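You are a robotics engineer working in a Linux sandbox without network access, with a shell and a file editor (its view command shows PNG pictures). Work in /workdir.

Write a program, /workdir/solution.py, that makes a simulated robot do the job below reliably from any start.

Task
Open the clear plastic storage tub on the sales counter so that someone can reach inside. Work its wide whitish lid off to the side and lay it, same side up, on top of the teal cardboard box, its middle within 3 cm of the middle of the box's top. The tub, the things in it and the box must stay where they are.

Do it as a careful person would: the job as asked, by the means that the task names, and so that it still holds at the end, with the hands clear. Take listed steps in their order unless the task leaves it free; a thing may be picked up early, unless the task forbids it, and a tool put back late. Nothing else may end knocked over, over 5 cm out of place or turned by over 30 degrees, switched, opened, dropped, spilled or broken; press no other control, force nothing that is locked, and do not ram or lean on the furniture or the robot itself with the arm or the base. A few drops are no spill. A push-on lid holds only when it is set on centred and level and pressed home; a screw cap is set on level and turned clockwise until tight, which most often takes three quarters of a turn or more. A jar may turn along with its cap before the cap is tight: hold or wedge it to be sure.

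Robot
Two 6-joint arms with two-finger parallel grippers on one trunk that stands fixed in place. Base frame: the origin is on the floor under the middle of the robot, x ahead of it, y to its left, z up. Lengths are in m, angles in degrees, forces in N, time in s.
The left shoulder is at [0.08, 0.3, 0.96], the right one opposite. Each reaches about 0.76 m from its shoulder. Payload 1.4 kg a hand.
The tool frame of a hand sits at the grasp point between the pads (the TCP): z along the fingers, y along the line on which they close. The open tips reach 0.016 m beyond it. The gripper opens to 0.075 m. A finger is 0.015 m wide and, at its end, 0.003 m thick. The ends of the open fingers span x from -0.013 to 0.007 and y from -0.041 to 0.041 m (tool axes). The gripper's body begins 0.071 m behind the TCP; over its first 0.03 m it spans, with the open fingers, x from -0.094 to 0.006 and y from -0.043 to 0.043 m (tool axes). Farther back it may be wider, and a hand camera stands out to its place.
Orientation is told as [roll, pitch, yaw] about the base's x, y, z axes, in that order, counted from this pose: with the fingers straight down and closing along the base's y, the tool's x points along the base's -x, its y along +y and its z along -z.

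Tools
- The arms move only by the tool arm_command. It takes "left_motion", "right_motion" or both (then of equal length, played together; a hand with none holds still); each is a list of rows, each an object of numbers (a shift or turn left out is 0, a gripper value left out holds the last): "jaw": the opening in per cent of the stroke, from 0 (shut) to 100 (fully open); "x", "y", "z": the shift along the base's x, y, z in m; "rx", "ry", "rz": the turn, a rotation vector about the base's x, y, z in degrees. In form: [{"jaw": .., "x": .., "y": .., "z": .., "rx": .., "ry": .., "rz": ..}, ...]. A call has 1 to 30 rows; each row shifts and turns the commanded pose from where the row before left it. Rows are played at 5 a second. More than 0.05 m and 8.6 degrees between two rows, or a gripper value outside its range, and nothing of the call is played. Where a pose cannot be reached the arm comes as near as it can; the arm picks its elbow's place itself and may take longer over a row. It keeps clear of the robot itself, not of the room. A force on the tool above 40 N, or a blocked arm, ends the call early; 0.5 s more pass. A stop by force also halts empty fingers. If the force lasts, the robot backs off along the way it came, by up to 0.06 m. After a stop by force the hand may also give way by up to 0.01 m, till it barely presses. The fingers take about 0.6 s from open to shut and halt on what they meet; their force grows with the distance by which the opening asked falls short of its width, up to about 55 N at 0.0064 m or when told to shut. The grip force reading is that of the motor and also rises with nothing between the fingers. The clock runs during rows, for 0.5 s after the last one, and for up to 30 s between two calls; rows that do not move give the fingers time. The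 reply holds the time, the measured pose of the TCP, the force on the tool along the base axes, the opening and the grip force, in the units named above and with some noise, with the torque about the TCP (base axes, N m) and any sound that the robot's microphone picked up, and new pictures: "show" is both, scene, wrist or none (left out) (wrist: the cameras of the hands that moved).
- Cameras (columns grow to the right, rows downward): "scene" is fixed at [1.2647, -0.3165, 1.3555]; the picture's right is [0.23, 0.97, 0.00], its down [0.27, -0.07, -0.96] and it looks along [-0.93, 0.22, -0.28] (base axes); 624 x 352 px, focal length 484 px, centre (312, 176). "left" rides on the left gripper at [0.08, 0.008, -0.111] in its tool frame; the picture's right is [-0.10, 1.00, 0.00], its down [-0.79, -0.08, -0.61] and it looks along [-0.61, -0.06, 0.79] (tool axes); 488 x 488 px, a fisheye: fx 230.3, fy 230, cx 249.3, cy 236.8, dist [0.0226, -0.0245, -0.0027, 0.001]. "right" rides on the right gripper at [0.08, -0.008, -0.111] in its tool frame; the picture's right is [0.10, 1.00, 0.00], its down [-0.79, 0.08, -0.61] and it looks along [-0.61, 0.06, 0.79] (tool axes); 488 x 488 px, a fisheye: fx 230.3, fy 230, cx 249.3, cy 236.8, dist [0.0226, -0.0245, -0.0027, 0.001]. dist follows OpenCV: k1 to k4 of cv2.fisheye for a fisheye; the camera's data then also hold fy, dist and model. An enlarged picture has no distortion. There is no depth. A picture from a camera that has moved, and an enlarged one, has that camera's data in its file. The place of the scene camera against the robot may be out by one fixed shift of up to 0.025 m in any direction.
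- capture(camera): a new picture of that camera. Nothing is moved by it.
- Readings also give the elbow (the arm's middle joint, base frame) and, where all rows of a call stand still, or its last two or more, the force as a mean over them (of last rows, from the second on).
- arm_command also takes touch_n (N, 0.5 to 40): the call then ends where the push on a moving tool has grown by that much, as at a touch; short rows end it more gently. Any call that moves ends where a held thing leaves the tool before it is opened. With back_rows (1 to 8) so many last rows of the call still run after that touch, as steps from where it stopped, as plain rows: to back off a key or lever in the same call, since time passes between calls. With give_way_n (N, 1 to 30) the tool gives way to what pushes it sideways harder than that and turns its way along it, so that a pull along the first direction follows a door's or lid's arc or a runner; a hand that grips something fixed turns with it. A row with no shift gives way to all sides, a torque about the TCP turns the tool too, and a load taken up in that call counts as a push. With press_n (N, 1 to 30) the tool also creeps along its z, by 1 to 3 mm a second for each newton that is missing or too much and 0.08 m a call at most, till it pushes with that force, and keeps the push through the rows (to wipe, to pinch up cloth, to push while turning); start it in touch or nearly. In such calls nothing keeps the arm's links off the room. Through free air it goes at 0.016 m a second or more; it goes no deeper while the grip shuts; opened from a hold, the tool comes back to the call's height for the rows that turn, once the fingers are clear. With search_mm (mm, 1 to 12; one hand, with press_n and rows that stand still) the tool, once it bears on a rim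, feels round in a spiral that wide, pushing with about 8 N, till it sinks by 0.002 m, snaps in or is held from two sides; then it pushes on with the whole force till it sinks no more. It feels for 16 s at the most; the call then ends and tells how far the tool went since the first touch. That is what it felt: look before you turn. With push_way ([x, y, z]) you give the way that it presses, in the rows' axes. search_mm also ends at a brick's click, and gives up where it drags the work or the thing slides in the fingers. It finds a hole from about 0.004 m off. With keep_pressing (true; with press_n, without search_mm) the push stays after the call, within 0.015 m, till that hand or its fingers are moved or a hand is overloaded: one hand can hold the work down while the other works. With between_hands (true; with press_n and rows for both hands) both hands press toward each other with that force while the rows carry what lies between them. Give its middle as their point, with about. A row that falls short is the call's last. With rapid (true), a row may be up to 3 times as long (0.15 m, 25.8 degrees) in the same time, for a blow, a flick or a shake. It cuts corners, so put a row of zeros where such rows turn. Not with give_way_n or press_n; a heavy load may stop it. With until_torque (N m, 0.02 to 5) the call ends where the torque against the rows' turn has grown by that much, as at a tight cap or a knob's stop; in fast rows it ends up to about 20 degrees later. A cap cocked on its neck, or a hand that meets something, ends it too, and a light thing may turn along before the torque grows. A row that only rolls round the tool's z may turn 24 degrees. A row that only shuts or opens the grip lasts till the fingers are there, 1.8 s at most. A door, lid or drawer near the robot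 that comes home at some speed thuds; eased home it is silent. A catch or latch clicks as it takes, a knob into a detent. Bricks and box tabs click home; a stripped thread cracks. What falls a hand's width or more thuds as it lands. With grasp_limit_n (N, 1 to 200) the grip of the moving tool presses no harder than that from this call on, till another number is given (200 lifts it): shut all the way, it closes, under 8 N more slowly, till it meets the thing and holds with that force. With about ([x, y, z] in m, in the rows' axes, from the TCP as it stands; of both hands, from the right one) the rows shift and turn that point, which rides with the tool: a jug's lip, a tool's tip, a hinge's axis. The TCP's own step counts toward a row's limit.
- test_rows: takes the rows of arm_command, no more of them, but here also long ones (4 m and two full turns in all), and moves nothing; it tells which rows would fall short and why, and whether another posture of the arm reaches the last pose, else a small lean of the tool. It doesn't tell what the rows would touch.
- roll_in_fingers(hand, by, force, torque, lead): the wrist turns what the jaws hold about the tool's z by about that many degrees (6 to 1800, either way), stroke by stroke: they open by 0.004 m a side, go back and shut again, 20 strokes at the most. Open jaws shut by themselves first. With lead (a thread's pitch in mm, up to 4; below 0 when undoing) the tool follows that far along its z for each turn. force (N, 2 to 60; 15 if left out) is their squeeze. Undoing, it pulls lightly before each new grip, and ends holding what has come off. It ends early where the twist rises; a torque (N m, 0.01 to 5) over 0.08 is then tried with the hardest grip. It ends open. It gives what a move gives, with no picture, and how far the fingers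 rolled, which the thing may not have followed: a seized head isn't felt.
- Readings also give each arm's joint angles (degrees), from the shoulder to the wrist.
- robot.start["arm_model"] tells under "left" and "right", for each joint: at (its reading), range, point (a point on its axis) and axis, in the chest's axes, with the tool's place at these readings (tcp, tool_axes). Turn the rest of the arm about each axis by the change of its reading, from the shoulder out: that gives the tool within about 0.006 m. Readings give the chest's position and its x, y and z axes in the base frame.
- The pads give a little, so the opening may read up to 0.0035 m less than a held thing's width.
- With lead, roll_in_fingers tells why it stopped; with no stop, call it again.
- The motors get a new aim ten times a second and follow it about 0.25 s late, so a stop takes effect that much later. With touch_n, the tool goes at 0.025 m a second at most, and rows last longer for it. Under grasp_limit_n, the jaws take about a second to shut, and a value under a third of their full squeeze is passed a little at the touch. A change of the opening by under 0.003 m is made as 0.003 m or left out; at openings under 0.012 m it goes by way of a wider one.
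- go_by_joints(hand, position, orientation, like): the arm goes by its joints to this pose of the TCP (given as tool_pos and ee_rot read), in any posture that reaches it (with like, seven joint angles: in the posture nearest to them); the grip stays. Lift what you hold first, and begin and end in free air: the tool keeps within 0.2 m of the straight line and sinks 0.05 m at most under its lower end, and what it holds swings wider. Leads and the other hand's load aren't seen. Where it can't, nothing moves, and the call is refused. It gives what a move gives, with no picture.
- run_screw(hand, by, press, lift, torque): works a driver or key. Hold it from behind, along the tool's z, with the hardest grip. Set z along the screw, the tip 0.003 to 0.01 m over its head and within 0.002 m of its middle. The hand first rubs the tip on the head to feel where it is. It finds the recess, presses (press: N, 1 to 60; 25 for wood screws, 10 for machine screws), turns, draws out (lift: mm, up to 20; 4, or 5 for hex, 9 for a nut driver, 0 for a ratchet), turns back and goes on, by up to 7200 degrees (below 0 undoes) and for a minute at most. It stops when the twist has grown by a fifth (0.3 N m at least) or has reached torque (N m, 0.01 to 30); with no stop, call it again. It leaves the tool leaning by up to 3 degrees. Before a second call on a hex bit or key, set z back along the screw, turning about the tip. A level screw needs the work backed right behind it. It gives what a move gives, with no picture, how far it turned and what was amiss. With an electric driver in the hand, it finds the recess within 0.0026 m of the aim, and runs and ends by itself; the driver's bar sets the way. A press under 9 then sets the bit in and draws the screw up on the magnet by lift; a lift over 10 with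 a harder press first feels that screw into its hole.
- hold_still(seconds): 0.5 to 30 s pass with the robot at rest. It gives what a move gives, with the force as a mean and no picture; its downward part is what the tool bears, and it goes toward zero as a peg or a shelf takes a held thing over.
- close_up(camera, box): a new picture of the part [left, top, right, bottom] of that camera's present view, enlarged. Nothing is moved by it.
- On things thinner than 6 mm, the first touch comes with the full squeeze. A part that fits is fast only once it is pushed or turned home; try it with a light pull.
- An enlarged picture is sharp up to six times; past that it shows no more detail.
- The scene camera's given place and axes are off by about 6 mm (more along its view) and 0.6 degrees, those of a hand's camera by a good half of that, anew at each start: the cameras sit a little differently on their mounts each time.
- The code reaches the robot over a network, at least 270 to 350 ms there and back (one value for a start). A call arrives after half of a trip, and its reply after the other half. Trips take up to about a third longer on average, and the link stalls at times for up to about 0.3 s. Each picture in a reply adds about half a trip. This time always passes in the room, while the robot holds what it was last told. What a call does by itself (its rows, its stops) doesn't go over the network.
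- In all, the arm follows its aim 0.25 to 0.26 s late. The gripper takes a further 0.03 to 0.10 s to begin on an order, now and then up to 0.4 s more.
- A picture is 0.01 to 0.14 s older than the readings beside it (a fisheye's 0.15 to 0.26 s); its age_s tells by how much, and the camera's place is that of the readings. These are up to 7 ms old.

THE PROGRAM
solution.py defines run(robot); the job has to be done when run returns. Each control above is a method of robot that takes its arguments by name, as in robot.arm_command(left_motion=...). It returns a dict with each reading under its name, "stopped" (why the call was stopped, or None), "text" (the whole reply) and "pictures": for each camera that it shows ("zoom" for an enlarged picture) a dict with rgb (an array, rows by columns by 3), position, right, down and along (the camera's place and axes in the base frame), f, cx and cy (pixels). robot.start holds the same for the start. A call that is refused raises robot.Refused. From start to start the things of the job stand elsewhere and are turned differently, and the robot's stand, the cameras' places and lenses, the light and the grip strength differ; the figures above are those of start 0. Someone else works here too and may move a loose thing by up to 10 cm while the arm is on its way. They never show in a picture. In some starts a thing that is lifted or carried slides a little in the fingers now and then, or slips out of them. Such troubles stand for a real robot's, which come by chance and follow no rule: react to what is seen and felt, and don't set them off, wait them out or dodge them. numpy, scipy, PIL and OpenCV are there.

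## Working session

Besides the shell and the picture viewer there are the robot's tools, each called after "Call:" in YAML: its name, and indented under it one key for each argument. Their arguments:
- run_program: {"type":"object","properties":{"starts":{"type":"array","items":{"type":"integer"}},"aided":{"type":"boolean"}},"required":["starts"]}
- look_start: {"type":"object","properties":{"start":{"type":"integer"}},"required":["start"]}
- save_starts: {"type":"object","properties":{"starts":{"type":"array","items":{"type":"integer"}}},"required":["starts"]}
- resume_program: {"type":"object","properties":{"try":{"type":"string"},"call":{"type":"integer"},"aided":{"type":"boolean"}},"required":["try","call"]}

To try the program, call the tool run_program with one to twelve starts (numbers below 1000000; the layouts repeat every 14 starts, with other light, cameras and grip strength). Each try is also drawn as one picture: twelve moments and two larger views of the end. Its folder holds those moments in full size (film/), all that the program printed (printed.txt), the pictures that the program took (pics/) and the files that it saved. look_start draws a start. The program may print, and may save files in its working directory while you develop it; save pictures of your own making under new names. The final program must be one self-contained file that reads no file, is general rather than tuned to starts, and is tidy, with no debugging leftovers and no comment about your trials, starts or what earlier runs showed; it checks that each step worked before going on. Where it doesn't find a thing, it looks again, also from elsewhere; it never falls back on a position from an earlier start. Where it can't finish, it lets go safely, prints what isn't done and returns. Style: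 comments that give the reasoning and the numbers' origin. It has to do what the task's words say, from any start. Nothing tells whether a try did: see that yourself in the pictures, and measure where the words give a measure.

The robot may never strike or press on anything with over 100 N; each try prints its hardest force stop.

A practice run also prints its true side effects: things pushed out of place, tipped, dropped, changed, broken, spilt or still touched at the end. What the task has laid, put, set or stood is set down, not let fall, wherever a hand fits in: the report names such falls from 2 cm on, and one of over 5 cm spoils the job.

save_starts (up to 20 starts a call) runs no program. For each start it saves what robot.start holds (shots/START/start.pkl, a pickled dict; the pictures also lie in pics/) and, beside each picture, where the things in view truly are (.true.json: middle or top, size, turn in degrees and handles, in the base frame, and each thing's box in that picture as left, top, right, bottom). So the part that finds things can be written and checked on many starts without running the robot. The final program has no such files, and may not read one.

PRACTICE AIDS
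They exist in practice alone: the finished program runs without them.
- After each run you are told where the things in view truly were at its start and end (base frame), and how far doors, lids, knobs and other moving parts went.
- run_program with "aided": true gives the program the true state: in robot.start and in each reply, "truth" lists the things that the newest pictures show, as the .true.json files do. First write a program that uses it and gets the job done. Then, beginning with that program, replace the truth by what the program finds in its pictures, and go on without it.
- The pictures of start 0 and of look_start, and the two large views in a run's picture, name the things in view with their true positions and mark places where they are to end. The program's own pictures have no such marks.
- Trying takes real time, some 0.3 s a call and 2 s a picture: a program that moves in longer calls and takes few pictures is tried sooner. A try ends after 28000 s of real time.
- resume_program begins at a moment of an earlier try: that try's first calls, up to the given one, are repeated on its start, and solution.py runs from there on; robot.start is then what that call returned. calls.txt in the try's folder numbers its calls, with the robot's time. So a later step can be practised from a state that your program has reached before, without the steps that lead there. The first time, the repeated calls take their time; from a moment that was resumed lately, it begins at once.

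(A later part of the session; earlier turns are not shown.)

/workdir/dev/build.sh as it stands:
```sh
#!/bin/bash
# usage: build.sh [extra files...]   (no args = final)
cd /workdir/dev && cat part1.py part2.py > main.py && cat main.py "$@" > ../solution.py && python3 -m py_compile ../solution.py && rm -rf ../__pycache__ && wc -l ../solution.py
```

```bash
cd /workdir; cat dev/part1.py
```

```text
"""Open the storage tub: take its lid off and lay it on the teal box.

The lid is far wider than the jaws and stands out only 3 mm over the tub, so it
cannot be gripped as it lies. Therefore:

1. The left fingertips press on the lid's middle and draw it off to the side,
   until it overhangs the tub.
2. The right hand, fingers level, takes the overhang by its two faces.
3. It carries the lid over the box, sets it down, lets go and backs away.

Things are found by fitting their known shapes to the edges in a picture. All
places are kept as the scene camera sees them: its own error is then the same
for lid and box and drops out. Each hand learns how its readings differ from
that frame by looking at the lid with its own camera. Before each step the
program looks afresh and picks the step from what it sees, so a thing that was
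moved, or a step that failed, is simply dealt with in the next round.

Lengths are in m, angles in degrees.
"""

from collections import namedtuple
from itertools import product

import cv2
import numpy as np
from scipy.spatial.transform import Rotation


class Trouble(Exception):
    """A step did not work out."""


# ------------------------------------------------------------------ geometry

AXES = np.eye(3)
UP = AXES[2]


def norm(vectors):
    return np.linalg.norm(vectors, axis=-1)


def unit(vectors):
    return vectors / (norm(vectors)[..., None] + 1e-12)


def flat(vector):
    return vector * (1, 1, 0)


def turn(rotation_vector):
    return Rotation.from_rotvec(rotation_vector, degrees=True).as_matrix()


def turn_of(matrix):
    return Rotation.from_matrix(matrix).as_rotvec(degrees=True)


def about_up(angle):
    return turn(angle * UP)


def heading(vector):
    return np.degrees(np.arctan2(vector[1], vector[0]))


def wrap(angle):
    return (angle + 180) % 360 - 180


def ramp(value, low, high):
    return np.clip((value - low) / (high - low), 0, 1)


def lattice(reach, step):
    """The points of a grid that goes out from zero by reach[i] along axis i."""
    counts = [int(r / step + 1e-6) for r in reach]
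    axes = [np.arange(-n, n + 1) * step for n in counts]
    return np.stack(np.meshgrid(*axes), -1).reshape(-1, len(reach))


class Pose:
    """A place and a rotation; a @ b takes b out of a's frame."""

    def __init__(self, pos, rot=AXES):
        self.pos, self.rot = np.array(pos, float), rot

    def __matmul__(self, other):
        return Pose(self.carry(other.pos), self.rot @ other.rot)

    def carry(self, points):
        return self.pos + points @ self.rot.T

    def inverse(self):
        return Pose(-self.pos @ self.rot, self.rot.T)

    def moved(self, shift):
        return Pose(self.pos + shift, self.rot)

    @property
    def yaw(self):
        return heading(self.rot[:, 0])

    @property
    def tilt(self):
        return np.degrees(np.arccos(min(1.0, self.rot[2, 2])))


# ---------------------------------------------------------------- the things

# Each thing is a block with rounded edges; these are their measured sizes. sure is the share
# of its edges that a fit must meet. A misplaced lid can still meet two of its four sides; the
# box's colour is its own, and clutter may hide its foot, so less will do there.
Kind = namedtuple("Kind", "name size rounding sure", defaults=(0, 1))
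LID = Kind("lid", np.array([0.206, 0.216, 0.011]), 0.004, 0.62)
BOX = Kind("box", np.array([0.110, 0.170, 0.110]), 0.0015, 0.45)
TUB = Kind("tub", np.array([0.200, 0.210, 0.110]), 0.020)
LABEL_HEIGHT = 0.030  # a white label covers the foot of the box's two ends
COUNTER = 0.92  # height of the counter's top
LID_LIFT = (TUB.size[2] + LID.size[2]) / 2  # lid's middle over tub's or box's

# A block's twelve edges, each as its direction and the normals of its faces.
EDGES = np.array([(AXES[k], i * AXES[k - 2], j * AXES[k - 1])
                  for k, i, j in product(range(3), (-1, 1), (-1, 1))])


class Thing(Pose):
    """A block at a pose; score (0 to 1) tells how well a picture bore it out."""

    def __init__(self, kind, pose, score=0.0):
        super().__init__(pose.pos, pose.rot)
        self.kind, self.score = kind, score

    def corners(self):
        return self.carry(np.array(list(product((-0.5, 0.5), repeat=3))) * self.kind.size)

    def hides(self, eye, points):
        """Which points lie behind it, or within 5 mm of that."""
        start, ray = (eye - self.pos) @ self.rot, (points - eye) @ self.rot + 1e-12
        half = self.kind.size / 2 + 0.005
        a, b = (-half - start) / ray, (half - start) / ray
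        enters, leaves = np.minimum(a, b).max(-1), np.maximum(a, b).min(-1)
        return (enters < leaves) & (enters < 1) & (leaves > 0)

    def gap(self, points):
        """Seen from above, its least distance from the points; below 0 inside."""
        out = np.abs((points - self.pos) @ about_up(self.yaw))[..., :2] - self.kind.size[:2] / 2
        return np.min(norm(np.maximum(out, 0)) + np.minimum(out.max(-1), 0))


def tub_under(lid):
    return Thing(TUB, Pose(lid.pos - LID_LIFT * UP, about_up(lid.yaw)))


# -------------------------------------------------------------------- seeing

class View:
    """A picture and its camera; correction moves the camera to where it truly is."""

    def __init__(self, picture, correction=Pose((0, 0, 0))):
        self.rgb = cv2.GaussianBlur(np.asarray(picture["rgb"], np.float32), (0, 0), 0.7)
        self.size = np.array(self.rgb.shape[1::-1])
        self.eye = correction.carry(np.array(picture["position"]))
        self.axes = np.array([picture[k] for k in ("right", "down", "along")]) @ correction.rot.T
        self.focal = np.array([picture["f"], picture.get("fy", picture["f"])])
        self.middle = np.array([picture["cx"], picture["cy"]]) - 0.5
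        self.fisheye = picture["dist"] if picture.get("model") == "fisheye" else None

    def project(self, points):
        p = (points - self.eye) @ self.axes.T
        if self.fisheye is None:
            return p[..., :2] / np.maximum(p[..., 2:], 1e-3) * self.focal + self.middle
        angle = np.minimum(np.arctan2(norm(p[..., :2]), p[..., 2]), 1.5)[..., None]
        radius = angle * np.polyval([*self.fisheye[::-1], 1], angle ** 2)
        return unit(p[..., :2]) * radius * self.focal + self.middle

    def shows(self, pixels):
        inside = ((pixels > 2) & (pixels < self.size - 3)).all(-1)
        if self.fisheye is not None:  # its picture is a disc of about 62 degrees
            inside &= norm(pixels - self.middle) < 1.08 * self.focal[0]
        return inside

    def hidden(self, points, things):
        return np.any([np.zeros(points.shape[:-1], bool)]
                      + [thing.hides(self.eye, points) for thing in things], axis=0)

    def pixels_per_m(self, points):
        return self.focal[0] / norm(points - self.eye)

    def colour(self, pixels):
        row = np.asarray(pixels, np.float32).reshape(-1, 2)
        sheet = np.resize(row, (len(row) // 1024 + 1, 1024, 2))  # remap limits a side's length
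        rgb = cv2.remap(self.rgb, sheet, None, cv2.INTER_LINEAR, borderMode=cv2.BORDER_REPLICATE)
        return rgb.reshape(-1, 3)[:len(row)].reshape(*pixels.shape[:-1], 3)

    def outward(self, points, directions, middles):
        """In the picture, the direction across each edge and away from the thing's middle."""
        pixels = self.project(points)
        across = unit(self.project(points + 0.002 * directions) - pixels)[:, ::-1] * (-1, 1)
        return across * np.sign((across * (pixels - self.project(middles))).sum(1) + 1e-9)[:, None]


def white(rgb):
    """The weakest channel: high on lid and tub, low on the brown counter, last to saturate."""
    return rgb.min(-1)


def teal(rgb):
    """0 to 1 by the lead of green over red, which holds in shade as in full light."""
    r, g, b = np.moveaxis(rgb, -1, 0)
    return ramp((g - r) / (g + r + 12), 0.04, 0.14) * (0.5 * g < b) * (b < 1.25 * g + 4)


def edge_points(kind, spacing):
    """Points on the axes of the rounded edges that show well, and their edges' numbers."""
    half = kind.size / 2 - kind.rounding
    points, numbers = [], []
    for number, (along, a, b) in enumerate(EDGES):
        middle, length = (a + b) * half, 2 * half @ along
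        # The lid's underside fades into the tub, and the tub's clear rim hardly shows.
        if kind is LID and middle[2] < 0 or kind is TUB and middle[2] > 0:
            continue
        # The lid's short upright corners tell its distance, so they count as 4 cm of edge.
        count = int(max(length, 0.04) / spacing)
        for share in (np.arange(count) + 0.5) / count - 0.5:
            point = middle + 0.94 * share * length * along
            if kind is BOX and not along[1]:  # on its ends the teal stops at the label
                point[2] = max(point[2], LABEL_HEIGHT - half[2])
            points.append(point)
            numbers.append(number)
    return np.array(points), np.array(numbers)


def sight(kind, points, numbers, eye):
    """For an eye in the thing's frame: which edge points are on the outline, which on a
    crease between two faces in view, and where on the rounding each of them shows."""
    along, a, b = np.moveaxis(EDGES[numbers], 1, 0)
    ray = eye[..., None, :] - points
    on_a, on_b = (ray * a).sum(-1), (ray * b).sum(-1)
    outline = (on_a > 0) != (on_b > 0)
    crease = (on_a > 0) & (on_b > 0) & ((kind is BOX) | (kind is LID) & (along[:, 2] == 0))
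    grazed = np.abs(on_b)[..., None] * a + np.abs(on_a)[..., None] * b
    return outline, crease, points + kind.rounding * unit(np.where(crease[..., None], a + b, grazed))


def standing_out(view, kind, places, rot, others):
    """For each place, how well the thing would stand out from what is around it (up to 1)."""
    points, numbers = edge_points(kind, 0.03)
    outline, crease, shown = sight(kind, points, numbers, (view.eye - places) @ rot)
    place, point = np.nonzero(outline | crease & (kind is LID))
    spots = places[place] + shown[place, point] @ rot.T
    pixels = view.project(spots)
    step = view.outward(spots, EDGES[numbers[point], 0] @ rot.T, places[place])
    step *= 0.007 * view.pixels_per_m(spots)[:, None]  # just over half a step of the grid
    inner, outer = view.colour(pixels - step), view.colour(pixels + step)
    if kind is BOX:
        contrast = teal(inner) - teal(outer)
    else:
        contrast = np.clip(4 * (white(inner) - white(outer)) / (white(inner) + 20), -1, 1)
    contrast[view.hidden(spots, others) | ~view.shows(pixels)] = 0.3  # neither for nor against
    counts = np.maximum(np.bincount(place, minlength=len(places)), 1)
    return np.bincount(place, contrast, len(places)) / counts


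def coloured_right(view, kind, places, others):
    """Whether the thing's top, at each of the places, would have its colour."""
    spots = places[:, None] + np.c_[lattice((1, 1), 1) * 0.28, np.full(9, 0.5)] * kind.size[[0, 0, 2]]
    pixels = view.project(spots)
    rgb = view.colour(pixels)
    if kind is BOX:
        right = teal(rgb) > 0.5
    elif kind is LID:  # bright, pale and even
        shade = white(rgb)
        usual = np.median(shade, axis=1, keepdims=True)
        right = (shade > 70) & (shade > 0.55 * rgb.max(-1)) & (np.abs(shade - usual) < 0.2 * usual)
    else:
        right = True
    return ((right | view.hidden(spots, others)).mean(1) > 0.7) & view.shows(pixels[:, 4])


def edge_strength(view, kind, lines, across, crease):
    """How much each pixel on the lines (run from inside outward) looks like the thing's edge.
    across is half an edge's blur, in pixels. 1 or more is a clear edge."""
    along = unit(across)[..., ::-1] * (-1.5, 1.5)

    def beside(steps):
        return np.mean([view.colour(lines + steps * across + k * along) for k in (-1, 0, 1)], 0)

    inner, outer = beside(-1), beside(1)
    if kind is BOX:
        within, beyond = teal(beside(-3)), teal(beside(3))
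        return norm(inner - outer) / 30 * np.where(crease, 2 * within * beyond, within - beyond)
    top = np.maximum.accumulate(white(beside(-6)), axis=1) + 1
    drop = 10 * (white(inner) - white(outer)) / (top + 20)
    # On a near edge the lid darkens in stages; only the first, off its top, is wanted.
    return drop * np.where(crease, ramp(white(inner) / top, 0.78, 0.93), 1)


def fit(view, guess, expected, spread, others):
    """Pull a guess onto the edges in the picture, by least squares in ever narrower bands."""
    kind = expected.kind
    points, numbers = edge_points(kind, 0.008)
    # Unknowns: shift and turn from the expected pose, and for each of the lid's near edges
    # the height at which its shading sets in (it varies with the light, by about 1.2 mm).
    state = np.r_[guess.pos - expected.pos, turn_of(guess.rot @ expected.rot.T), np.zeros(12)]
    prior = np.r_[spread.x, spread.y, spread.z, spread.tilt, spread.tilt, spread.yaw,
                  np.full(12, 0.0012)] ** -2.0
    steps = np.linspace(-1, 1, 41)
    for band in np.array([12, 9, 7, 5, 12, 9, 7, 5, 4, 3, 3]) / 1000:
        pose = Pose(expected.pos + state[:3], turn(state[3:6]) @ expected.rot)
        outline, crease, shown = sight(kind, points, numbers, pose.inverse().carry(view.eye))
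        used = outline | crease
        shaded = np.eye(12)[numbers[used]] * (crease[used, None] & (kind is LID))
        spots = pose.carry(shown[used]) + np.outer(shaded @ state[6:], UP)
        pixels, scale = view.project(spots), view.pixels_per_m(spots)
        across = view.outward(spots, EDGES[numbers[used], 0] @ pose.rot.T, pose.pos)
        seen = view.shows(pixels) & ~view.hidden(spots, others)

        # Across each edge, take the strongest peak, near ones first.
        span = np.maximum(band * scale, 2.0)
        lines = pixels[:, None] + np.outer(span, steps)[..., None] * across[:, None]
        blur = across * 0.8 * np.maximum(1, scale / 1000)[:, None]
        strength = edge_strength(view, kind, lines, blur[:, None], crease[used, None])
        peaks = strength[:, 1:-1] * (strength[:, 1:-1] >= np.maximum(strength[:, :-2], strength[:, 2:]))
        best = np.argmax(peaks * np.exp(-0.8 * steps[1:-1] ** 2), axis=1)
        trust = np.clip(peaks[np.arange(len(best)), best], 0, 1) * seen
        miss = span * steps[best + 1]

        moves = [*AXES, *(np.radians(np.cross(axis, spots - pose.pos)) for axis in AXES)]
        slopes = np.transpose([((view.project(spots + 1e-4 * move) - pixels) * across).sum(1) * 1e4
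                               for move in moves])
        slopes = np.c_[slopes, shaded * slopes[:, 2:3]]
        change = np.zeros(len(state))
        for share in (0.6, 0.4, 0.3, 0.25):  # points that disagree with the rest fade out
            weight = trust / (1 + ((miss - slopes @ change) / (share * span)) ** 2) ** 2
            change = np.linalg.solve(slopes.T @ (weight[:, None] * slopes) + np.diag(prior),
                                     slopes.T @ (weight * miss) - prior * state)
        state += change

    # The share of the edges in view that were met, less a little for an unlikely pose.
    met = (trust > 0.2) * np.exp(-0.5 * ((miss - slopes @ change) / np.maximum(1, scale / 1000)) ** 2)
    score = met.sum() / max(seen.sum(), 0.4 * len(seen), 1) - 0.03 * np.log1p(prior @ state ** 2 / 4)
    return Thing(kind, Pose(expected.pos + state[:3], turn(state[3:6]) @ expected.rot), score)


# How far a thing may be from where it is expected (standard deviations).
Spread = namedtuple("Spread", "x y z tilt yaw")


def locate(view, expected, spread, others=()):
    """The likely poses of a thing, the best first. others may stand in front of it."""
    kind = expected.kind
    step = 0.008 if max(spread[:3]) < 0.015 else 0.012
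    places = expected.pos + lattice(3 * np.array(spread[:3]), step)
    places = places[coloured_right(view, kind, places, others)]
    guesses = [expected]
    if len(places):
        rots = [turn([*tilt, 0]) @ about_up(yaw) @ expected.rot
                for tilt in lattice([2 * spread.tilt] * 2, 5)
                for yaw in lattice([min(2.5 * spread.yaw, 90)], 7)[:, 0]]
        contrast = np.array([standing_out(view, kind, places, rot, others) for rot in rots])
        ranks = np.argsort(-contrast, axis=None)[:3000]
        spots, turns = places[ranks % len(places)], ranks // len(places)
        # Some guesses far apart, against look-alikes; then some close by, against false edges.
        apart = np.array([[norm(turn_of(a @ b.T)) for b in rots] for a in rots])
        chosen = [0]
        for distance, angle in [(3.5 * step, 20)] * 5 + [(1.2 * step, 6)] * 8:
            alike = (norm(spots[:, None] - spots[chosen]) < distance) & (apart[turns][:, turns[chosen]] < angle)
            chosen += list(np.nonzero(~alike.any(1))[0][:1])
        guesses += [Pose(spots[k], rots[turns[k]]) for k in chosen]
    things = [fit(view, guess, expected, spread, others) for guess in guesses]
    # One side of the best may still have caught on a false edge: jog it each way.
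    best = max(things, key=lambda thing: thing.score)
    things += [fit(view, best.moved(0.014 * way), expected, spread, others) for way in (*AXES, *-AXES)]
    return sorted(things, key=lambda thing: -thing.score)
```

```bash
cd /workdir; sed -n 1,420p dev/part2.py
```

```text
# ---------------------------------------------------------------------- arms

def hand_rot(yaw, dip, roll):
    """Fingers towards yaw and dip below the level. At roll 0 the camera is on top;
    at roll 90 it is on the left and the fingers close up and down."""
    return about_up(yaw) @ turn([0, dip - 90, 0]) @ np.diag([-1.0, 1, -1]) @ about_up(roll)


# Where the hands wait, well over everything on the counter and out of each other's way.
# From its place the left camera has tub and box in the half of its view that the hand leaves free.
WAITING = {"left": Pose((0.38, 0.37, 1.28), hand_rot(-20, 25, 0)),
           "right": Pose((0.30, -0.40, 1.16), hand_rot(-10, 50, 20))}


class Chain:
    """An arm's kinematics, in the frame of its readings."""

    def __init__(self, start, hand):
        model = start["arm_model"][hand]
        chest = Pose(start["chest position"], np.transpose(start["chest axes"]))
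        self.real = norm(np.array(model["axis"])) > 0.5  # one of the seven readings is no joint
        self.at = np.array(model["at"])[self.real]
        self.limits = np.array(model["range"])[self.real] + (3, -3)
        self.points = chest.carry(np.array(model["point"])[self.real])
        self.axes = unit(np.array(model["axis"])[self.real] @ chest.rot.T)
        self.tool = chest @ Pose(model["tcp"], Rotation.from_matrix(np.transpose(model["tool_axes"])).as_matrix())

    def forward(self, joints):
        """The tool's pose, and a point on each joint's axis and its direction."""
        link, points, axes = Pose((0, 0, 0)), [], []
        for point, axis, rot in zip(self.points, self.axes, turn(self.axes * (joints - self.at)[:, None])):
            points.append(link.carry(point))
            axes.append(link.rot @ axis)
            link = link @ Pose(point - rot @ point, rot)
        return link @ self.tool, np.array(points), np.array(axes)

    def solve(self, goal):
        """The joint angles for a pose, elbow up and not near stretched; None if there are none."""
        joints = np.array([heading(goal.pos - self.points[0]), 25, 100, 0, 90, 0])
        for _ in range(50):
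            tool, points, axes = self.forward(joints)
            error = np.r_[goal.pos - tool.pos, 0.2 * np.radians(turn_of(goal.rot @ tool.rot.T))]
            if norm(error) < 0.0005:
                return joints if joints[2] > 30 else None
            slopes = np.vstack([np.cross(axes, tool.pos - points).T, 0.2 * axes.T])
            change = np.degrees(np.linalg.solve(slopes.T @ slopes + 1e-4 * np.eye(6), slopes.T @ error))
            change = np.clip(joints + change * min(1, 25 / np.abs(change).max()), *self.limits.T) - joints
            if norm(change) < 0.02:  # stuck at a joint's end
                break
            joints = joints + change
        return None


class Arm:
    """An arm, moved in the scene camera's frame."""

    def __init__(self, robot, hand):
        self.robot, self.hand = robot, hand
        self.chain = Chain(robot.start, hand)
        # From readings to the scene camera's frame. Over the counter these change by
        # only some 4 mm and 1.5 degrees, so one look near the lid will do.
        self.offset, self.twist = np.zeros(3), AXES
        # How far the hand has stayed behind its orders. The joints give about 0.17 N/mm,
        # so this tells a touch far better than the force, which friction swamps.
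        self.lag = np.zeros(3)
        self.take_in(robot.start)

    def take_in(self, reply):
        rot = Rotation.from_euler("xyz", reply[self.hand + "_ee_rot"], degrees=True).as_matrix()
        self.read = Pose(reply[self.hand + "_tool_pos"], rot @ np.diag([-1.0, 1, -1]))
        self.joints = np.array(reply[self.hand + "_joint angles"])[self.chain.real]
        self.opening = reply[self.hand + "_finger_gap"]

    @property
    def pose(self):
        return Pose(self.read.pos + self.offset, self.twist @ self.read.rot)

    def as_read(self, pose):
        return Pose(pose.pos - self.offset, self.twist.T @ pose.rot)

    def correct(self, error):
        """Learn that the hand is truly at error @ pose."""
        true = error @ self.pose
        self.offset, self.twist = true.pos - self.read.pos, true.rot @ self.read.rot.T

    def reaches(self, *poses):
        return all(self.chain.solve(self.as_read(pose)) is not None for pose in poses)

    def view(self):
        picture = self.robot.capture(camera=self.hand)["pictures"][self.hand]
        return View(picture, self.pose @ self.read.inverse())

    def play(self, steps, **jaw):
        """steps: rows of shift and turn."""
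        for first in range(0, len(steps), 30):
            part, before = np.array(steps[first:first + 30]), self.read.pos
            rows = [dict(zip(("x", "y", "z", "rx", "ry", "rz"), step.tolist()), **jaw) for step in part]
            try:
                reply = self.robot.arm_command(**{self.hand + "_motion": rows})
            except self.robot.Refused as refusal:
                raise Trouble(f"a move was refused ({refusal})") from refusal
            self.take_in(reply)
            self.lag += part[:, :3].sum(0) - (self.read.pos - before)
            if reply["stopped"]:
                raise Trouble(f"the {self.hand} arm was stopped ({reply['stopped']})")

    def set_jaw(self, per_cent):
        self.play(np.zeros((1, 6)), jaw=per_cent)

    def shift(self, shift, spin=(0, 0, 0), pace=0.02):
        """Move straight, by pace and 4 degrees a row at the most."""
        rows = int(np.ceil(max(1, norm(shift) / pace, norm(np.array(spin)) / 4)))
        self.play([np.r_[shift, spin] / rows] * rows)

    def line(self, goal, pace=0.02):
        self.shift(goal.pos - self.pose.pos, turn_of(goal.rot @ self.pose.rot.T), pace)

    def settle(self, goal, within=0.004, pace=0.02):
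        """Go straight to a pose, then make up for what sag and friction have left."""
        for _ in range(4):
            self.line(goal, pace)
            if norm(goal.pos - self.pose.pos) < within and norm(turn_of(goal.rot @ self.pose.rot.T)) < 1.5:
                return
        if norm(goal.pos - self.pose.pos) > within + 0.012:
            raise Trouble(f"the {self.hand} hand does not get to its place")

    def swing(self, read_goal, **jaw):
        """A long move, straight in the joints' angles, so that no row is out of reach."""
        goal = self.chain.solve(read_goal)
        if goal is None:
            raise Trouble(f"a place is out of the {self.hand} arm's reach")
        for count in range(2, 90):
            way = [self.chain.forward(joints)[0] for joints in np.linspace(self.joints, goal, count)]
            steps = np.array([np.r_[b.pos - a.pos, turn_of(b.rot @ a.rot.T)] for a, b in zip(way, way[1:])])
            if norm(steps[:, :3]).max() < 0.04 and norm(steps[:, 3:]).max() < 8:  # under a row's limits
                break
        self.play(steps, **jaw)

    def stand_by(self):
        if norm(WAITING[self.hand].pos - self.read.pos) > 0.04:
            self.swing(WAITING[self.hand])

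    def hover(self, goal, jaw):
        """Go to a pose high over the counter; from low down, by way of the waiting place."""
        if self.read.pos[2] < WAITING["right"].pos[2] - 0.07:
            self.stand_by()
        self.swing(self.as_read(goal), jaw=jaw)


# ------------------------------------------------------------------ planning

def border(corners):
    """Points 12 mm apart round a polygon."""
    corners = np.array(corners, float)
    return np.vstack([np.linspace(a, b, int(norm(b - a) / 0.012) + 1, endpoint=False)
                      for a, b in zip(corners, np.roll(corners, -1, 0))])


# The level hand seen from above, in tool axes: a finger, which widens to one side,
# and the body with camera and wrist. Both reach below the tops of tub and box.
TIP = 0.016  # the fingertips lie this far beyond the tool's point
FINGER = border([(-0.013, 0, TIP), (0.007, 0, TIP), (0, 0, -0.071), (-0.075, 0, -0.071)])
BODY = border([(-0.094, 0, -0.071), (0.006, 0, -0.071), (0.105, 0, -0.085),
               (0.105, 0, -0.21), (0, 0, -0.28), (-0.094, 0, -0.28)])
HAND = np.vstack([FINGER, BODY])
FINGERS = Kind("fingers", np.array([0.06, 0.05, 0.12]))  # a block round them, as they hide the lid
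FINGERS_ON_TOOL = Pose((-0.015, 0, -0.04))
LID_RIM = border(np.array([(1, 1, 0), (1, -1, 0), (-1, -1, 0), (-1, 1, 0)]) * LID.size / 2)

GRIP_DEPTH = 0.036  # this much of the pads bears the lid's weight with only a slight droop
OVERHANG = 0.058  # leaves the lower tip 2 cm off the tub, and the lid's middle 4 cm inside the rim
CARRY_HEIGHT = 0.065  # the hand's body, 43 mm deep, then passes 2 cm over tub and box
LEAST_GAP = 0.008  # how well the place of an aligned hand is known
EASY_YAW = 25  # the right wrist has most room when the fingers point about this way


def tightness(gap, wanted):
    """The cost of a gap that is less than wanted: 1 for 1 cm."""
    return (max(0, wanted - gap) / 0.01) ** 2


def backed_off(hand, lid):
    """The hand drawn straight back until it is 3 cm clear of the lid."""
    for way in np.arange(0.05, 0.15, 0.005):
        back = hand.moved(-way * unit(flat(hand.rot[:, 2])))
        if lid.gap(back.carry(HAND)) > 0.03:
            break
    return back


def workable(arm, hand, lid):
    return arm.reaches(hand, hand.moved(CARRY_HEIGHT * UP), backed_off(hand, lid))


def choose_set_down(arm, grip, box, tub, yaw_now):
    """Cost and pose of the lid on the box, for a hand at grip in the lid's frame.
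    The lid may be turned at will, and shifted by 8 mm of the 30 allowed, to gain room."""
    options = []
    for yaw in range(-45, 96, 5):
        rot = about_up(yaw - heading(grip.rot[:, 2]))
        for way in (np.zeros(3), box.pos - tub.pos, rot @ grip.pos):
            lid = Thing(LID, Pose(box.pos + LID_LIFT * UP + 0.008 * unit(flat(way)), rot))
            hand = (lid @ grip).carry(HAND)
            cost = (2 * tightness(box.gap(hand), 0.025) + tightness(tub.gap(hand), 0.03)
                    + tightness(tub.gap(lid.carry(LID_RIM)), 0.02) + 0.3 * way.any()
                    + ((yaw - yaw_now) / 60) ** 2 + ((yaw - EASY_YAW) / 60) ** 2)
            if min(box.gap(hand), tub.gap(hand)) > LEAST_GAP:
                options.append((cost, lid))
    options.sort(key=lambda option: option[0])
    return next((option for option in options if workable(arm, option[1] @ grip, option[1])), None)


def choose_grasp(arm, lid, box, tub):
    """The hand's pose on the lid that leaves most room, here and at the box; None if none fits."""
    options = []
    for side, share, slant in product(range(4), np.linspace(-1, 1, 9), range(-30, 41, 10)):
        deep, wide = np.roll(LID.size[:2], side) / 2 - GRIP_DEPTH
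        tip = about_up(lid.yaw + 90 * side) @ (-deep, share * wide, 0)
        yaw = wrap(lid.yaw + 90 * side + slant)
        if not -35 < yaw < 90:
            continue
        rot = hand_rot(yaw, 0, 90)
        hand = Pose(lid.pos + tip - TIP * rot[:, 2], rot)
        lever = abs(tip @ rot[:, 0])  # weight to one side of the narrow fingers twists them
        gaps = tub.gap(hand.carry(HAND)), box.gap(hand.carry(HAND)), lid.gap(hand.carry(BODY))
        if lever < 0.075 and min(gaps) > LEAST_GAP:
            cost = sum(map(tightness, gaps, (0.018, 0.035, 0.02)))
            options.append((cost + (lever / 0.06) ** 2 + ((yaw - EASY_YAW) / 40) ** 2, hand, yaw))
    best, least = None, np.inf
    for cost, hand, yaw in sorted(options, key=lambda option: option[0])[:30]:
        if cost < least and workable(arm, hand, lid):
            set_down = choose_set_down(arm, Pose(lid.pos, about_up(lid.yaw)).inverse() @ hand, box, tub, yaw)
            if set_down and cost + set_down[0] < least:
                best, least = hand, cost + set_down[0]
    return best


# Between 38 and 44 degrees the finger's smooth tip bears on the lid instead of its pad, and
# skids. The press flattens the hand by 4 degrees, so these dips keep well to either side.
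STEEP_DIPS = [58, 56, 54, 52]
SHALLOW_DIPS = [35]


def tips_at(arm, spot, yaw, dips):
    """The hand with its fingertips at a spot, at the first of the dips that the arm can take."""
    for dip in dips:
        rot = hand_rot(yaw, dip, 90)
        if arm.reaches(hand := Pose(spot - TIP * rot[:, 2], rot)):
            return hand
    raise Trouble(f"the lid is out of the {arm.hand} arm's reach")


def choose_slide(arm, lid, box, tub):
    """Where the lid is to be slid: square to the tub, so that two rims bear it all the way,
    and if that will do towards the robot, where the right hand comes from."""
    towards_robot = unit(flat(arm.chain.points[0] - tub.pos)) - AXES[0]
    for way in sorted((about_up(tub.yaw + 90 * side)[:, 0] for side in range(4)),
                      key=lambda way: -way @ towards_robot):
        slid = Thing(LID, Pose(flat(tub.pos) + OVERHANG * way + lid.pos[2] * UP, about_up(lid.yaw)))
        if box.gap(slid.carry(LID_RIM)) > 0.005 and choose_grasp(arm, slid, box, tub):
            return slid.pos
    raise Trouble("there is no side from which the right hand could take the lid")


# ------------------------------------------------------------------- the job

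# At the first look: anywhere in the arms' reach, standing on the counter, any way round.
# The scene camera's place may be 3 cm out, and its axes 0.6 degrees.
FIRST_GUESS = Pose((0.55, 0, COUNTER + BOX.size[2] / 2))
ANYWHERE = Spread(0.085, 0.19, 0.015, 0.6, 60)
RESTING = Spread(0.012, 0.012, 0.0025, 0.6, 4)  # seen before, so its height is known
MOVED = Spread(0.045, 0.045, 0.0025, 0.6, 15)  # someone may shift it by 10 cm
HELD = Spread(0.008, 0.008, 0.008, 3, 3)  # known from the arm's readings
SLID = Spread(0.02, 0.02, 0.012, 5, 10)  # it has slid in the fingers
BY_HAND = Spread(0.02, 0.02, 0.02, 4, 4)  # seen by a hand whose readings are out
SHIFTED = 0.015  # two looks at a thing that stands still differ by less

# Whence the hands look at the lid: this far back and up from it, with this dip.
LEFT_VIEWS = [(0.06, 0.12, 50), (0.10, 0.14, 50), (0.16, 0.16, 50), (0.12, 0.13, 32)]
RIGHT_VIEWS = [(0.04, 0.16, 10), (0, 0.17, 20), (0.05, 0.14, 0), (0.10, 0.12, 0)]

PRESS = 0.022  # lag for about 4 N, twice the lid's weight: the pads then take it along
GOOD_ENOUGH = 0.02  # of the 3 cm allowed, leaving 1 cm for the error of seeing
ALLOWED = 0.03
ROUNDS = 10  # three are needed when nothing goes wrong


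def surest(things):
    return things[0] if things[0].score > things[0].kind.sure else None


class Job:
    def __init__(self, robot):
        self.robot = robot
        self.left, self.right = Arm(robot, "left"), Arm(robot, "right")
        self.lid = self.box = self.tub = None
        self.tub_from_lid = None  # where the tub was in the lid's frame at the last look
        self.grip = None  # while the lid is held: the right hand in the lid's frame
        self.skids = 0  # how often the fingertips have skidded over the lid
        self.scene = View(robot.start["pictures"]["scene"])

    # -- looking

    def new_scene(self):
        self.scene = View(self.robot.capture(camera="scene")["pictures"]["scene"])
        return self.scene

    def others(self, kind, view):
        """What may hide a thing of this kind."""
        things = [thing for thing in (self.lid, self.box) if thing and thing.kind is not kind]
        if self.tub and kind is BOX:
            things.append(self.tub)
        if view.fisheye is None:
            things += [Thing(FINGERS, arm.pose @ FINGERS_ON_TOOL) for arm in (self.left, self.right)]
        return things

    def candidates(self, view, expected, spread):
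        others = self.others(expected.kind, view)
        things = locate(view, expected, spread, others)
        if spread.y >= ANYWHERE.y and expected.kind is LID:
            # A white cloth on the counter can look just like it, but has no tub under it.
            things.sort(key=lambda lid: -lid.score - 0.5 * standing_out(
                view, TUB, tub_under(lid).pos[None], lid.rot, [lid, *others])[0])
        return things

    def look_closely(self, expected, spread):
        """The thing in an enlarged picture of where it is expected, or None."""
        pixels = self.scene.project(expected.corners())
        low, high = np.maximum(pixels.min(0) - 30, 0), np.minimum(pixels.max(0) + 30, self.scene.size)
        if (high - low).min() < 40:
            return None
        reply = self.robot.close_up(camera="scene", box=[int(v) for v in (*low, *high)])
        return surest(self.candidates(View(reply["pictures"]["zoom"]), expected, spread))

    def still_there(self, thing):
        """The thing seen anew if it is where it was, else None."""
        seen = self.look_closely(thing, RESTING)
        return seen if seen and norm(seen.pos - thing.pos) < SHIFTED else None

    def look_widely(self, expected, spread):
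        """The thing from the whole scene picture, then enlarged, or None."""
        rough = self.candidates(self.new_scene(), expected, spread)[0]
        if rough.score < rough.kind.sure - 0.15:
            return None
        # The yaw stays free: only the enlarged picture tells the lid's length from its width.
        return self.look_closely(rough, spread._replace(x=0.014, y=0.014, z=min(spread.z, 0.014)))

    def look_from_above(self, expected, spread):
        """The thing as the left camera sees it from its waiting place, or None."""
        self.left.stand_by()
        known = self.box if expected.kind is LID else self.lid
        if known:
            self.align(self.left, known, self.left.view(), known.kind.sure)
        return surest(self.candidates(self.left.view(), expected, Spread(*np.maximum(spread, BY_HAND))))

    def search(self, expected, spread):
        thing = self.look_widely(expected, spread) or self.look_from_above(expected, spread)
        if not thing:
            raise Trouble(f"the {expected.kind.name} is not to be seen")
        return thing

    def look_at_box(self):
        seen = self.still_there(self.box)
        if self.off_middle() > 0.06:
            self.box = seen or self.search(self.box, MOVED)
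        elif not seen:
            # The lid may hide most of it. Then only a plain sight elsewhere shows a move.
            elsewhere = self.look_widely(self.box, MOVED)
            if elsewhere and elsewhere.score > BOX.sure + 0.15:
                self.box = elsewhere

    def look_at_tub(self):
        """The clear tub shows too faintly to be measured as well as its lid was. So it is
        taken to be where it was, or to have gone with the lid, unless it plainly is not."""
        view = self.new_scene()
        others = self.others(TUB, view)

        def best_near(pose, reach, step):
            places = pose.pos + lattice((reach, reach, 0), step)
            contrast = standing_out(view, TUB, places, pose.rot, others)
            return contrast.max(), Pose(places[contrast.argmax()], pose.rot)

        options = [(best_near(self.tub, 0.006, 0.006)[0], self.tub)]
        if self.tub_from_lid:
            along = self.lid @ self.tub_from_lid
            options.append((best_near(along, 0.006, 0.006)[0] - 0.1, along))
        for yaw in range(-30, 31, 10):
            contrast, pose = best_near(Pose(self.tub.pos, about_up(self.tub.yaw + yaw)), 3 * MOVED.x, 0.008)
            options.append((contrast - 0.25, pose))
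        self.tub = Thing(TUB, max(options, key=lambda option: option[0])[1])

    def look_around(self):
        if self.tub is None:
            self.box = self.search(Thing(BOX, FIRST_GUESS), ANYWHERE)
            self.lid = self.search(Thing(LID, FIRST_GUESS.moved(LID_LIFT * UP)), ANYWHERE)
            self.tub = tub_under(self.lid)
        else:
            self.lid = self.still_there(self.lid) or self.search(self.lid, MOVED)
            self.look_at_box()
            self.look_at_tub()
        self.tub_from_lid = self.lid.inverse() @ self.tub if self.lid_on_tub() else None

    def confirm_lid(self):
        if not self.still_there(self.lid):
            raise Trouble("the lid is no longer where it was")

    def confirm_box(self):
        was = self.box
        self.look_at_box()
        if norm(self.box.pos - was.pos) > SHIFTED:
            raise Trouble("the box is no longer where it was")

    def align(self, arm, thing, view, to_beat):
        """Correct an arm by where its camera sees a known thing, if the fit beats a score."""
        seen = self.candidates(view, thing, BY_HAND)[0]
        if seen.score > to_beat:
            arm.correct(thing @ seen.inverse())
        return max(seen.score, to_beat)
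```

```bash
cd /workdir; sed -n 421,1000p dev/part2.py; cat dev/wrap.py
```

```text
    def align_from(self, arm, places, jaw):
        """Look at the lid from one place after the other until the fit leaves no doubt:
        glare on the tub's wall can pass for more lid, but not from everywhere."""
        best = LID.sure
        for place in filter(arm.reaches, places):
            arm.hover(place, jaw)
            view = arm.view()
            self.confirm_lid()
            best = self.align(arm, self.lid, view, best)
            if best > 0.83:  # more than three sides of the four
                break
        if best == LID.sure:
            raise Trouble(f"the {arm.hand} camera does not see the lid")

    def off_middle(self):
        return norm(flat(self.lid.pos - self.box.pos))

    def lid_on_tub(self):
        return self.tub.gap(self.lid.pos) < 0

    # -- sliding the lid

    def slide_lid(self):
        arm, goal = self.left, choose_slide(self.right, self.lid, self.box, self.tub)
        if norm(goal - self.lid.pos) < 0.005:
            raise Trouble("sliding the lid brings nothing")
        way = unit(goal - self.lid.pos)
        yaw = heading(self.lid.pos - arm.chain.points[0])
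        ahead = about_up(yaw)[:, 0]
        self.align_from(arm, [Pose(self.lid.pos + height * UP - back * ahead, hand_rot(yaw, dip, 90))
                              for back, height, dip in LEFT_VIEWS], jaw=0)

        # A little off the middle on the leading side: there the rims always bear the push.
        spot = self.lid.pos + 0.008 * way + LID.size[2] / 2 * UP
        touch = tips_at(arm, spot, yaw, SHALLOW_DIPS if self.skids % 2 else STEEP_DIPS + SHALLOW_DIPS)
        dips = range(round(touch.tilt) - 90, 25, -2)  # higher up, the wrist cannot bend down as far
        arm.settle(tips_at(arm, spot + 0.045 * UP, yaw, dips), within=0.006)
        self.confirm_lid()
        arm.line(tips_at(arm, spot + 0.015 * UP, yaw, dips), pace=0.01)
        arm.line(touch.moved(0.008 * UP), pace=0.01)
        arm.lag[:] = 0
        try:
            self.press_down(touch, ahead)
            self.draw_lid(goal, way)
        finally:
            # Taking back just the lag lets the fingers come off without pushing the lid on.
            arm.shift(0.01 * UP - arm.lag, pace=0.01)
            arm.shift(0.05 * UP)

    def press_down(self, touch, ahead):
        arm = self.left
        press = PRESS + 0.004 * min(self.skids, 4)
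        while -arm.lag[2] < press - 0.003:
            if arm.pose.pos[2] < touch.pos[2] - 0.025:
                raise Trouble("the left fingers find no lid")
            # Under load the arm straightens and its tip would creep ahead; the slant undoes that.
            depth = min(0.012, press + arm.lag[2])
            arm.shift(-depth * (UP + 0.375 * ahead), pace=0.005)

    def draw_lid(self, goal, way):
        """The soft arm falls short of each pull, so look and pull again."""
        arm = self.left
        for _ in range(4):
            rest = flat(goal - self.lid.pos)
            if rest @ way < 0.005:
                return
            tip = arm.pose.carry(TIP * AXES[2])
            if self.tub.gap(tip + rest) > -0.018:  # pressing beyond the rim would tip the lid
                return
            arm.shift(rest, pace=0.006)
            drawn = flat(arm.pose.carry(TIP * AXES[2]) - tip)
            was = self.lid
            self.lid = self.look_closely(Thing(LID, was.moved(drawn / 2)), RESTING) or was
            if (drawn - (self.lid.pos - was.pos)) @ way > SHIFTED:
                self.skids += 1
                raise Trouble("the lid does not follow the fingertips")

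    # -- moving the lid

    def take_lid(self, hand):
        arm = self.right
        ahead = hand.rot[:, 2]
        self.align_from(arm, [Pose(hand.pos + height * UP - back * ahead, hand_rot(heading(ahead), dip, 90))
                              for back, height, dip in RIGHT_VIEWS],
                        jaw=70)  # 52 mm: 2 cm of play over and under the lid
        self.look_at_box()
        hand = choose_grasp(arm, self.lid, self.box, self.tub)
        if hand is None:
            raise Trouble("the right hand has no room to take the lid")

        before = backed_off(hand, self.lid)
        arm.line(before.moved(CARRY_HEIGHT * UP))
        self.confirm_box()
        arm.settle(before)
        self.confirm_lid()
        arm.settle(hand, pace=0.012)
        self.grip = self.lid.inverse() @ arm.pose
        arm.set_jaw(30)
        arm.set_jaw(0)
        self.check_hold()

    def check_hold(self):
        """The opening reads up to 3.5 mm under the lid's thickness, and near 0 without it."""
        if not 0.005 < self.right.opening < LID.size[2] + 0.006:
            raise Trouble("the lid is not between the fingers")

    def held_lid(self):
        return Thing(LID, self.right.pose @ self.grip.inverse())

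    def look_at_held_lid(self):
        """The lid droops in the fingers and may slide in them: see anew how it is held."""
        self.check_hold()
        expected = self.held_lid()
        self.lid = self.look_closely(expected, HELD) or self.look_closely(expected, SLID) or expected
        self.grip = self.lid.inverse() @ self.right.pose

    def lift_lid(self, rest_height):
        arm = self.right
        rise = rest_height + CARRY_HEIGHT - self.held_lid().pos[2]
        arm.settle(arm.pose.moved(rise * UP), within=0.01, pace=0.01)
        self.look_at_held_lid()

    def lower_lid(self, place, depth):
        """Bring the lid down on a place, or up to depth lower, until something takes its weight."""
        arm = self.right
        arm.line((place @ self.grip).moved(0.012 * UP), pace=0.01)
        held_up = 0
        for _ in np.arange(0.012, -depth, -0.006):
            arm.lag[:] = 0
            arm.shift(-0.006 * UP, pace=0.003)
            held_up = max(0, held_up - arm.lag[2] - 0.001)  # 1 mm a step is only friction
            if held_up > 0.005:
                return
        raise Trouble("nothing takes the lid's weight")

    def set_lid_on_box(self):
        arm = self.right
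        for height in (CARRY_HEIGHT, 0.035):
            choice = choose_set_down(arm, self.grip, self.box, self.tub, heading(arm.pose.rot[:, 2]))
            if choice is None:
                raise Trouble("the box is out of the right arm's reach")
            place = choice[1]
            arm.settle((place @ self.grip).moved(height * UP), within=0.005)
            self.look_at_held_lid()
            self.confirm_box()
        self.lower_lid(place, depth=0.04)
        self.look_at_held_lid()
        self.confirm_box()
        if self.off_middle() > GOOD_ENOUGH or self.lid.pos[2] > place.pos[2] + 0.012:
            raise Trouble("the lid has not come down on the box's middle")

    def put_lid_back(self, place):
        """If what it lay on has gone meanwhile, it is taken on down to the counter."""
        self.lift_lid(place.pos[2])
        self.right.settle((place @ self.grip).moved(CARRY_HEIGHT * UP), within=0.006)
        self.look_at_held_lid()
        self.lower_lid(place, depth=TUB.size[2])

    def let_go(self):
        """Open the right hand, and take it back and up without touching the lid."""
        arm = self.right
        hand = arm.pose
        if self.grip:  # set down or lost, the lid is next looked for level, at the height of the tops
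            lid, self.grip = self.held_lid(), None
            self.lid = Thing(LID, Pose(flat(lid.pos) + (self.box.pos[2] + LID_LIFT) * UP, about_up(lid.yaw)))
            arm.set_jaw(22)  # a little at first, so that the lid settles softly
            hand = hand.moved(0.006 * UP)  # takes back the push with which it was set down
        if hand.pos[2] < self.lid.pos[2] + 0.05:
            arm.set_jaw(95)
            arm.line(hand)
            if self.lid.gap(hand.carry(HAND)) < 0.02:
                arm.line(backed_off(hand, self.lid), pace=0.012)
            arm.shift((self.lid.pos[2] + 0.11 - arm.pose.pos[2]) * UP)

    def move_lid(self, hand):
        origin = self.lid
        try:
            self.take_lid(hand)
            for _ in range(4):
                try:
                    self.lift_lid(origin.pos[2])
                    self.look_at_box()
                    self.look_at_tub()
                    self.set_lid_on_box()
                    return
                except Trouble as trouble:
                    self.check_hold()
                    print(f"Trying again, as {trouble}.")
            self.put_lid_back(origin)
        finally:
            self.let_go()

    def advance(self):
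        """Take the step that is due, and clear the scene for the next look."""
        far_enough = not self.lid_on_tub() or norm(flat(self.lid.pos - self.tub.pos)) > OVERHANG - 0.01
        hand = far_enough and choose_grasp(self.right, self.lid, self.box, self.tub)
        if not hand and not self.lid_on_tub():
            raise Trouble("the right hand cannot take the lid where it lies")
        try:
            if hand:
                self.move_lid(hand)
            else:
                self.slide_lid()
        finally:
            (self.right if hand else self.left).stand_by()


def run(robot):
    job = Job(robot)
    for rounds_left in reversed(range(ROUNDS)):
        try:
            job.look_around()
            off_middle = job.off_middle()
            if off_middle < (GOOD_ENOUGH if rounds_left else ALLOWED):
                print(f"Done: the lid lies on the box, {off_middle * 1000:.0f} mm from its middle.")
                return
            if rounds_left:
                job.advance()
        except (Trouble, robot.Refused) as trouble:
            print(f"Looking again, as {trouble}.")
    print("Not done: the lid does not lie on the middle of the box. The hands hold nothing.")


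# ======================= development wrapper =======================
import builtins, pickle, time, traceback, sys
np.set_printoptions(precision=4, suppress=True, linewidth=220)
LOG = []
TRUTH = {}
CLOCK = [0.0]
NAMES = {'lid': ('storage tub lid', 90), 'box': ('quiz game box', 0), 'tub': ('clear storage tub', 90)}
def log(*a): LOG.append(f"[{CLOCK[0]:6.1f}] " + ' '.join(map(str, a)))
def print(*a):
    log('PRINT', *a); builtins.print(f"[{CLOCK[0]:.0f}]", *a)
def tr_text():
    return ' | '.join(f"{k} {TRUTH[n]['centre']} {TRUTH[n]['yaw']} {TRUTH[n].get('tilt')}" for k, (n, _) in NAMES.items() if n in TRUTH)
def caller():
    f = sys._getframe(2); names = []
    while f and len(names) < 9:
        n = f.f_code.co_name
        if n not in ('<lambda>', 'wrapped', 'call', '<genexpr>', '<listcomp>'): names.append(n)
        if n in ('run',): break
        f = f.f_back
    return '<'.join(n for n in names if n not in ('play', 'run', 'advance'))
class Spy:
    def __init__(s, robot):
        s._r = robot; s.start = robot.start; s.Refused = robot.Refused
        for t in robot.start.get('truth', []): TRUTH[t['name']] = t
        s.pics = []
    def __getattr__(s, name):
        def call(**k):
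            who = caller()
            r = getattr(s._r, name)(**k)
            for t in r.get('truth', []): TRUTH[t['name']] = t
            CLOCK[0] = r.get('time_s', CLOCK[0])
            if name == 'arm_command':
                h = 'left' if 'left_motion' in k else 'right'; rows = k[h + '_motion']
                d = np.sum([[q.get(a, 0) for a in ('x', 'y', 'z')] for q in rows], 0)
                extra = [x for x in r['text'].split('\n') if not x.startswith(('left_', 'right_', 'chest', 'time_s')) and 'allow a turn' not in x]
                log(f"{h[0]} {who} n{len(rows)} d{np.round(d*1000)} jaw {rows[-1].get('jaw')} ->", r[h + '_tool_pos'], r[h + '_ee_rot'], 'F', r[h + '_contact_force'], 'gap', r[h + '_finger_gap'], ('!! ' + str(extra)) if extra else '')
            else:
                log(name, k, who, tr_text())
                s.pics.append((len(LOG), who, r['pictures'], dict(TRUTH)))
            return r
        return call
_locate = locate
def locate(view, expected, spread, others=()):
    t0 = time.process_time()
    out = _locate(view, expected, spread, others)
    b = out[0]; n, dy = NAMES[b.kind.name]
    err = ''
    if n in TRUTH: err = f"err {np.round((b.pos-TRUTH[n]['centre'])*1000,1)} {(b.yaw-TRUTH[n]['yaw']-dy+90)%180-90:.1f}"
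    log(f"   locate {b.kind.name} {'fish' if view.fisheye is not None else view.size} score {b.score:.2f} pos {b.pos} yaw {b.yaw:.1f} tilt {b.tilt:.1f} from-exp {np.round((b.pos-expected.pos)*1000,1)} {err} ({time.process_time()-t0:.1f}s)")
    return out
_correct = Arm.correct
def correct(s, e):
    _correct(s, e); log('   correct', s.hand, np.round(s.offset * 1000, 1), np.round(turn_of(s.twist), 1))
Arm.correct = correct
_tub = Job.look_at_tub
def look_at_tub(s):
    was = s.tub; _tub(s)
    log('   tub', s.tub.pos, round(s.tub.yaw, 1), 'CHANGED' if norm(was.pos - s.tub.pos) > 1e-4 else '')
Job.look_at_tub = look_at_tub
_run = run
def run(robot):
    spy = Spy(robot)
    try:
        _run(spy)
    except Exception:
        print('CRASH', traceback.format_exc()[-900:])
    finally:
        open('log.txt', 'w').write('\n'.join(LOG) + '\n')
        pickle.dump(spy.pics, open('data.pkl', 'wb'))
```

```bash
cd /workdir/dev && ./build.sh wrap.py; cat sumlog.py brief.sh; ls ../runs | tail -5
```

```text
1088 ../solution.py
import sys,re
for d in sys.argv[1:]:
    L=open(d+'/log.txt').read().split('\n'); out=[]; who=''
    for l in L:
        if 'close_up' in l or 'capture' in l: who=l
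        m=re.search(r'locate (\w+) (fish|\[624 352\]) score ([\d.]+) .*tilt ([\d.]+) from-exp \[(.*?)\]',l)
        if m:
            k,f,s,t,e=m.groups(); e=[round(float(x)) for x in e.split()]
            if 'held_lid' in who: out.append(f'H{s}{e}t{t}')
            elif f=='fish': out.append(f'F{s}')
            elif 'confirm' in who and (max(map(abs,e))>4 or float(s)<0.85): out.append(f'C{s}{e}')
            elif float(s)<0.8: out.append(f'{k}{s}')
        if 'CHANGED' in l or '!!' in l or ('PRINT' in l and 'Done' not in l): out.append(l[:160])
    print(d.split('_')[-1],' '.join(out).replace(', ',','), 'drags',sum('shift<draw_lid' in l for l in L),'downs',sum('shift<lower_lid' in l for l in L))
#!/bin/bash
# brief.sh rundir : compact log
sed -E 's/ \| box .*//; s/<move_lid//; s/<slide_lid//; s/\{.camera.: .scene., .box.: [^}]*\} //; s/look_closely<//' $1/log.txt | cut -c1-${2:-190}
018_start1007
018_start1008
018_start1009
018_start1010
018_start1011
```

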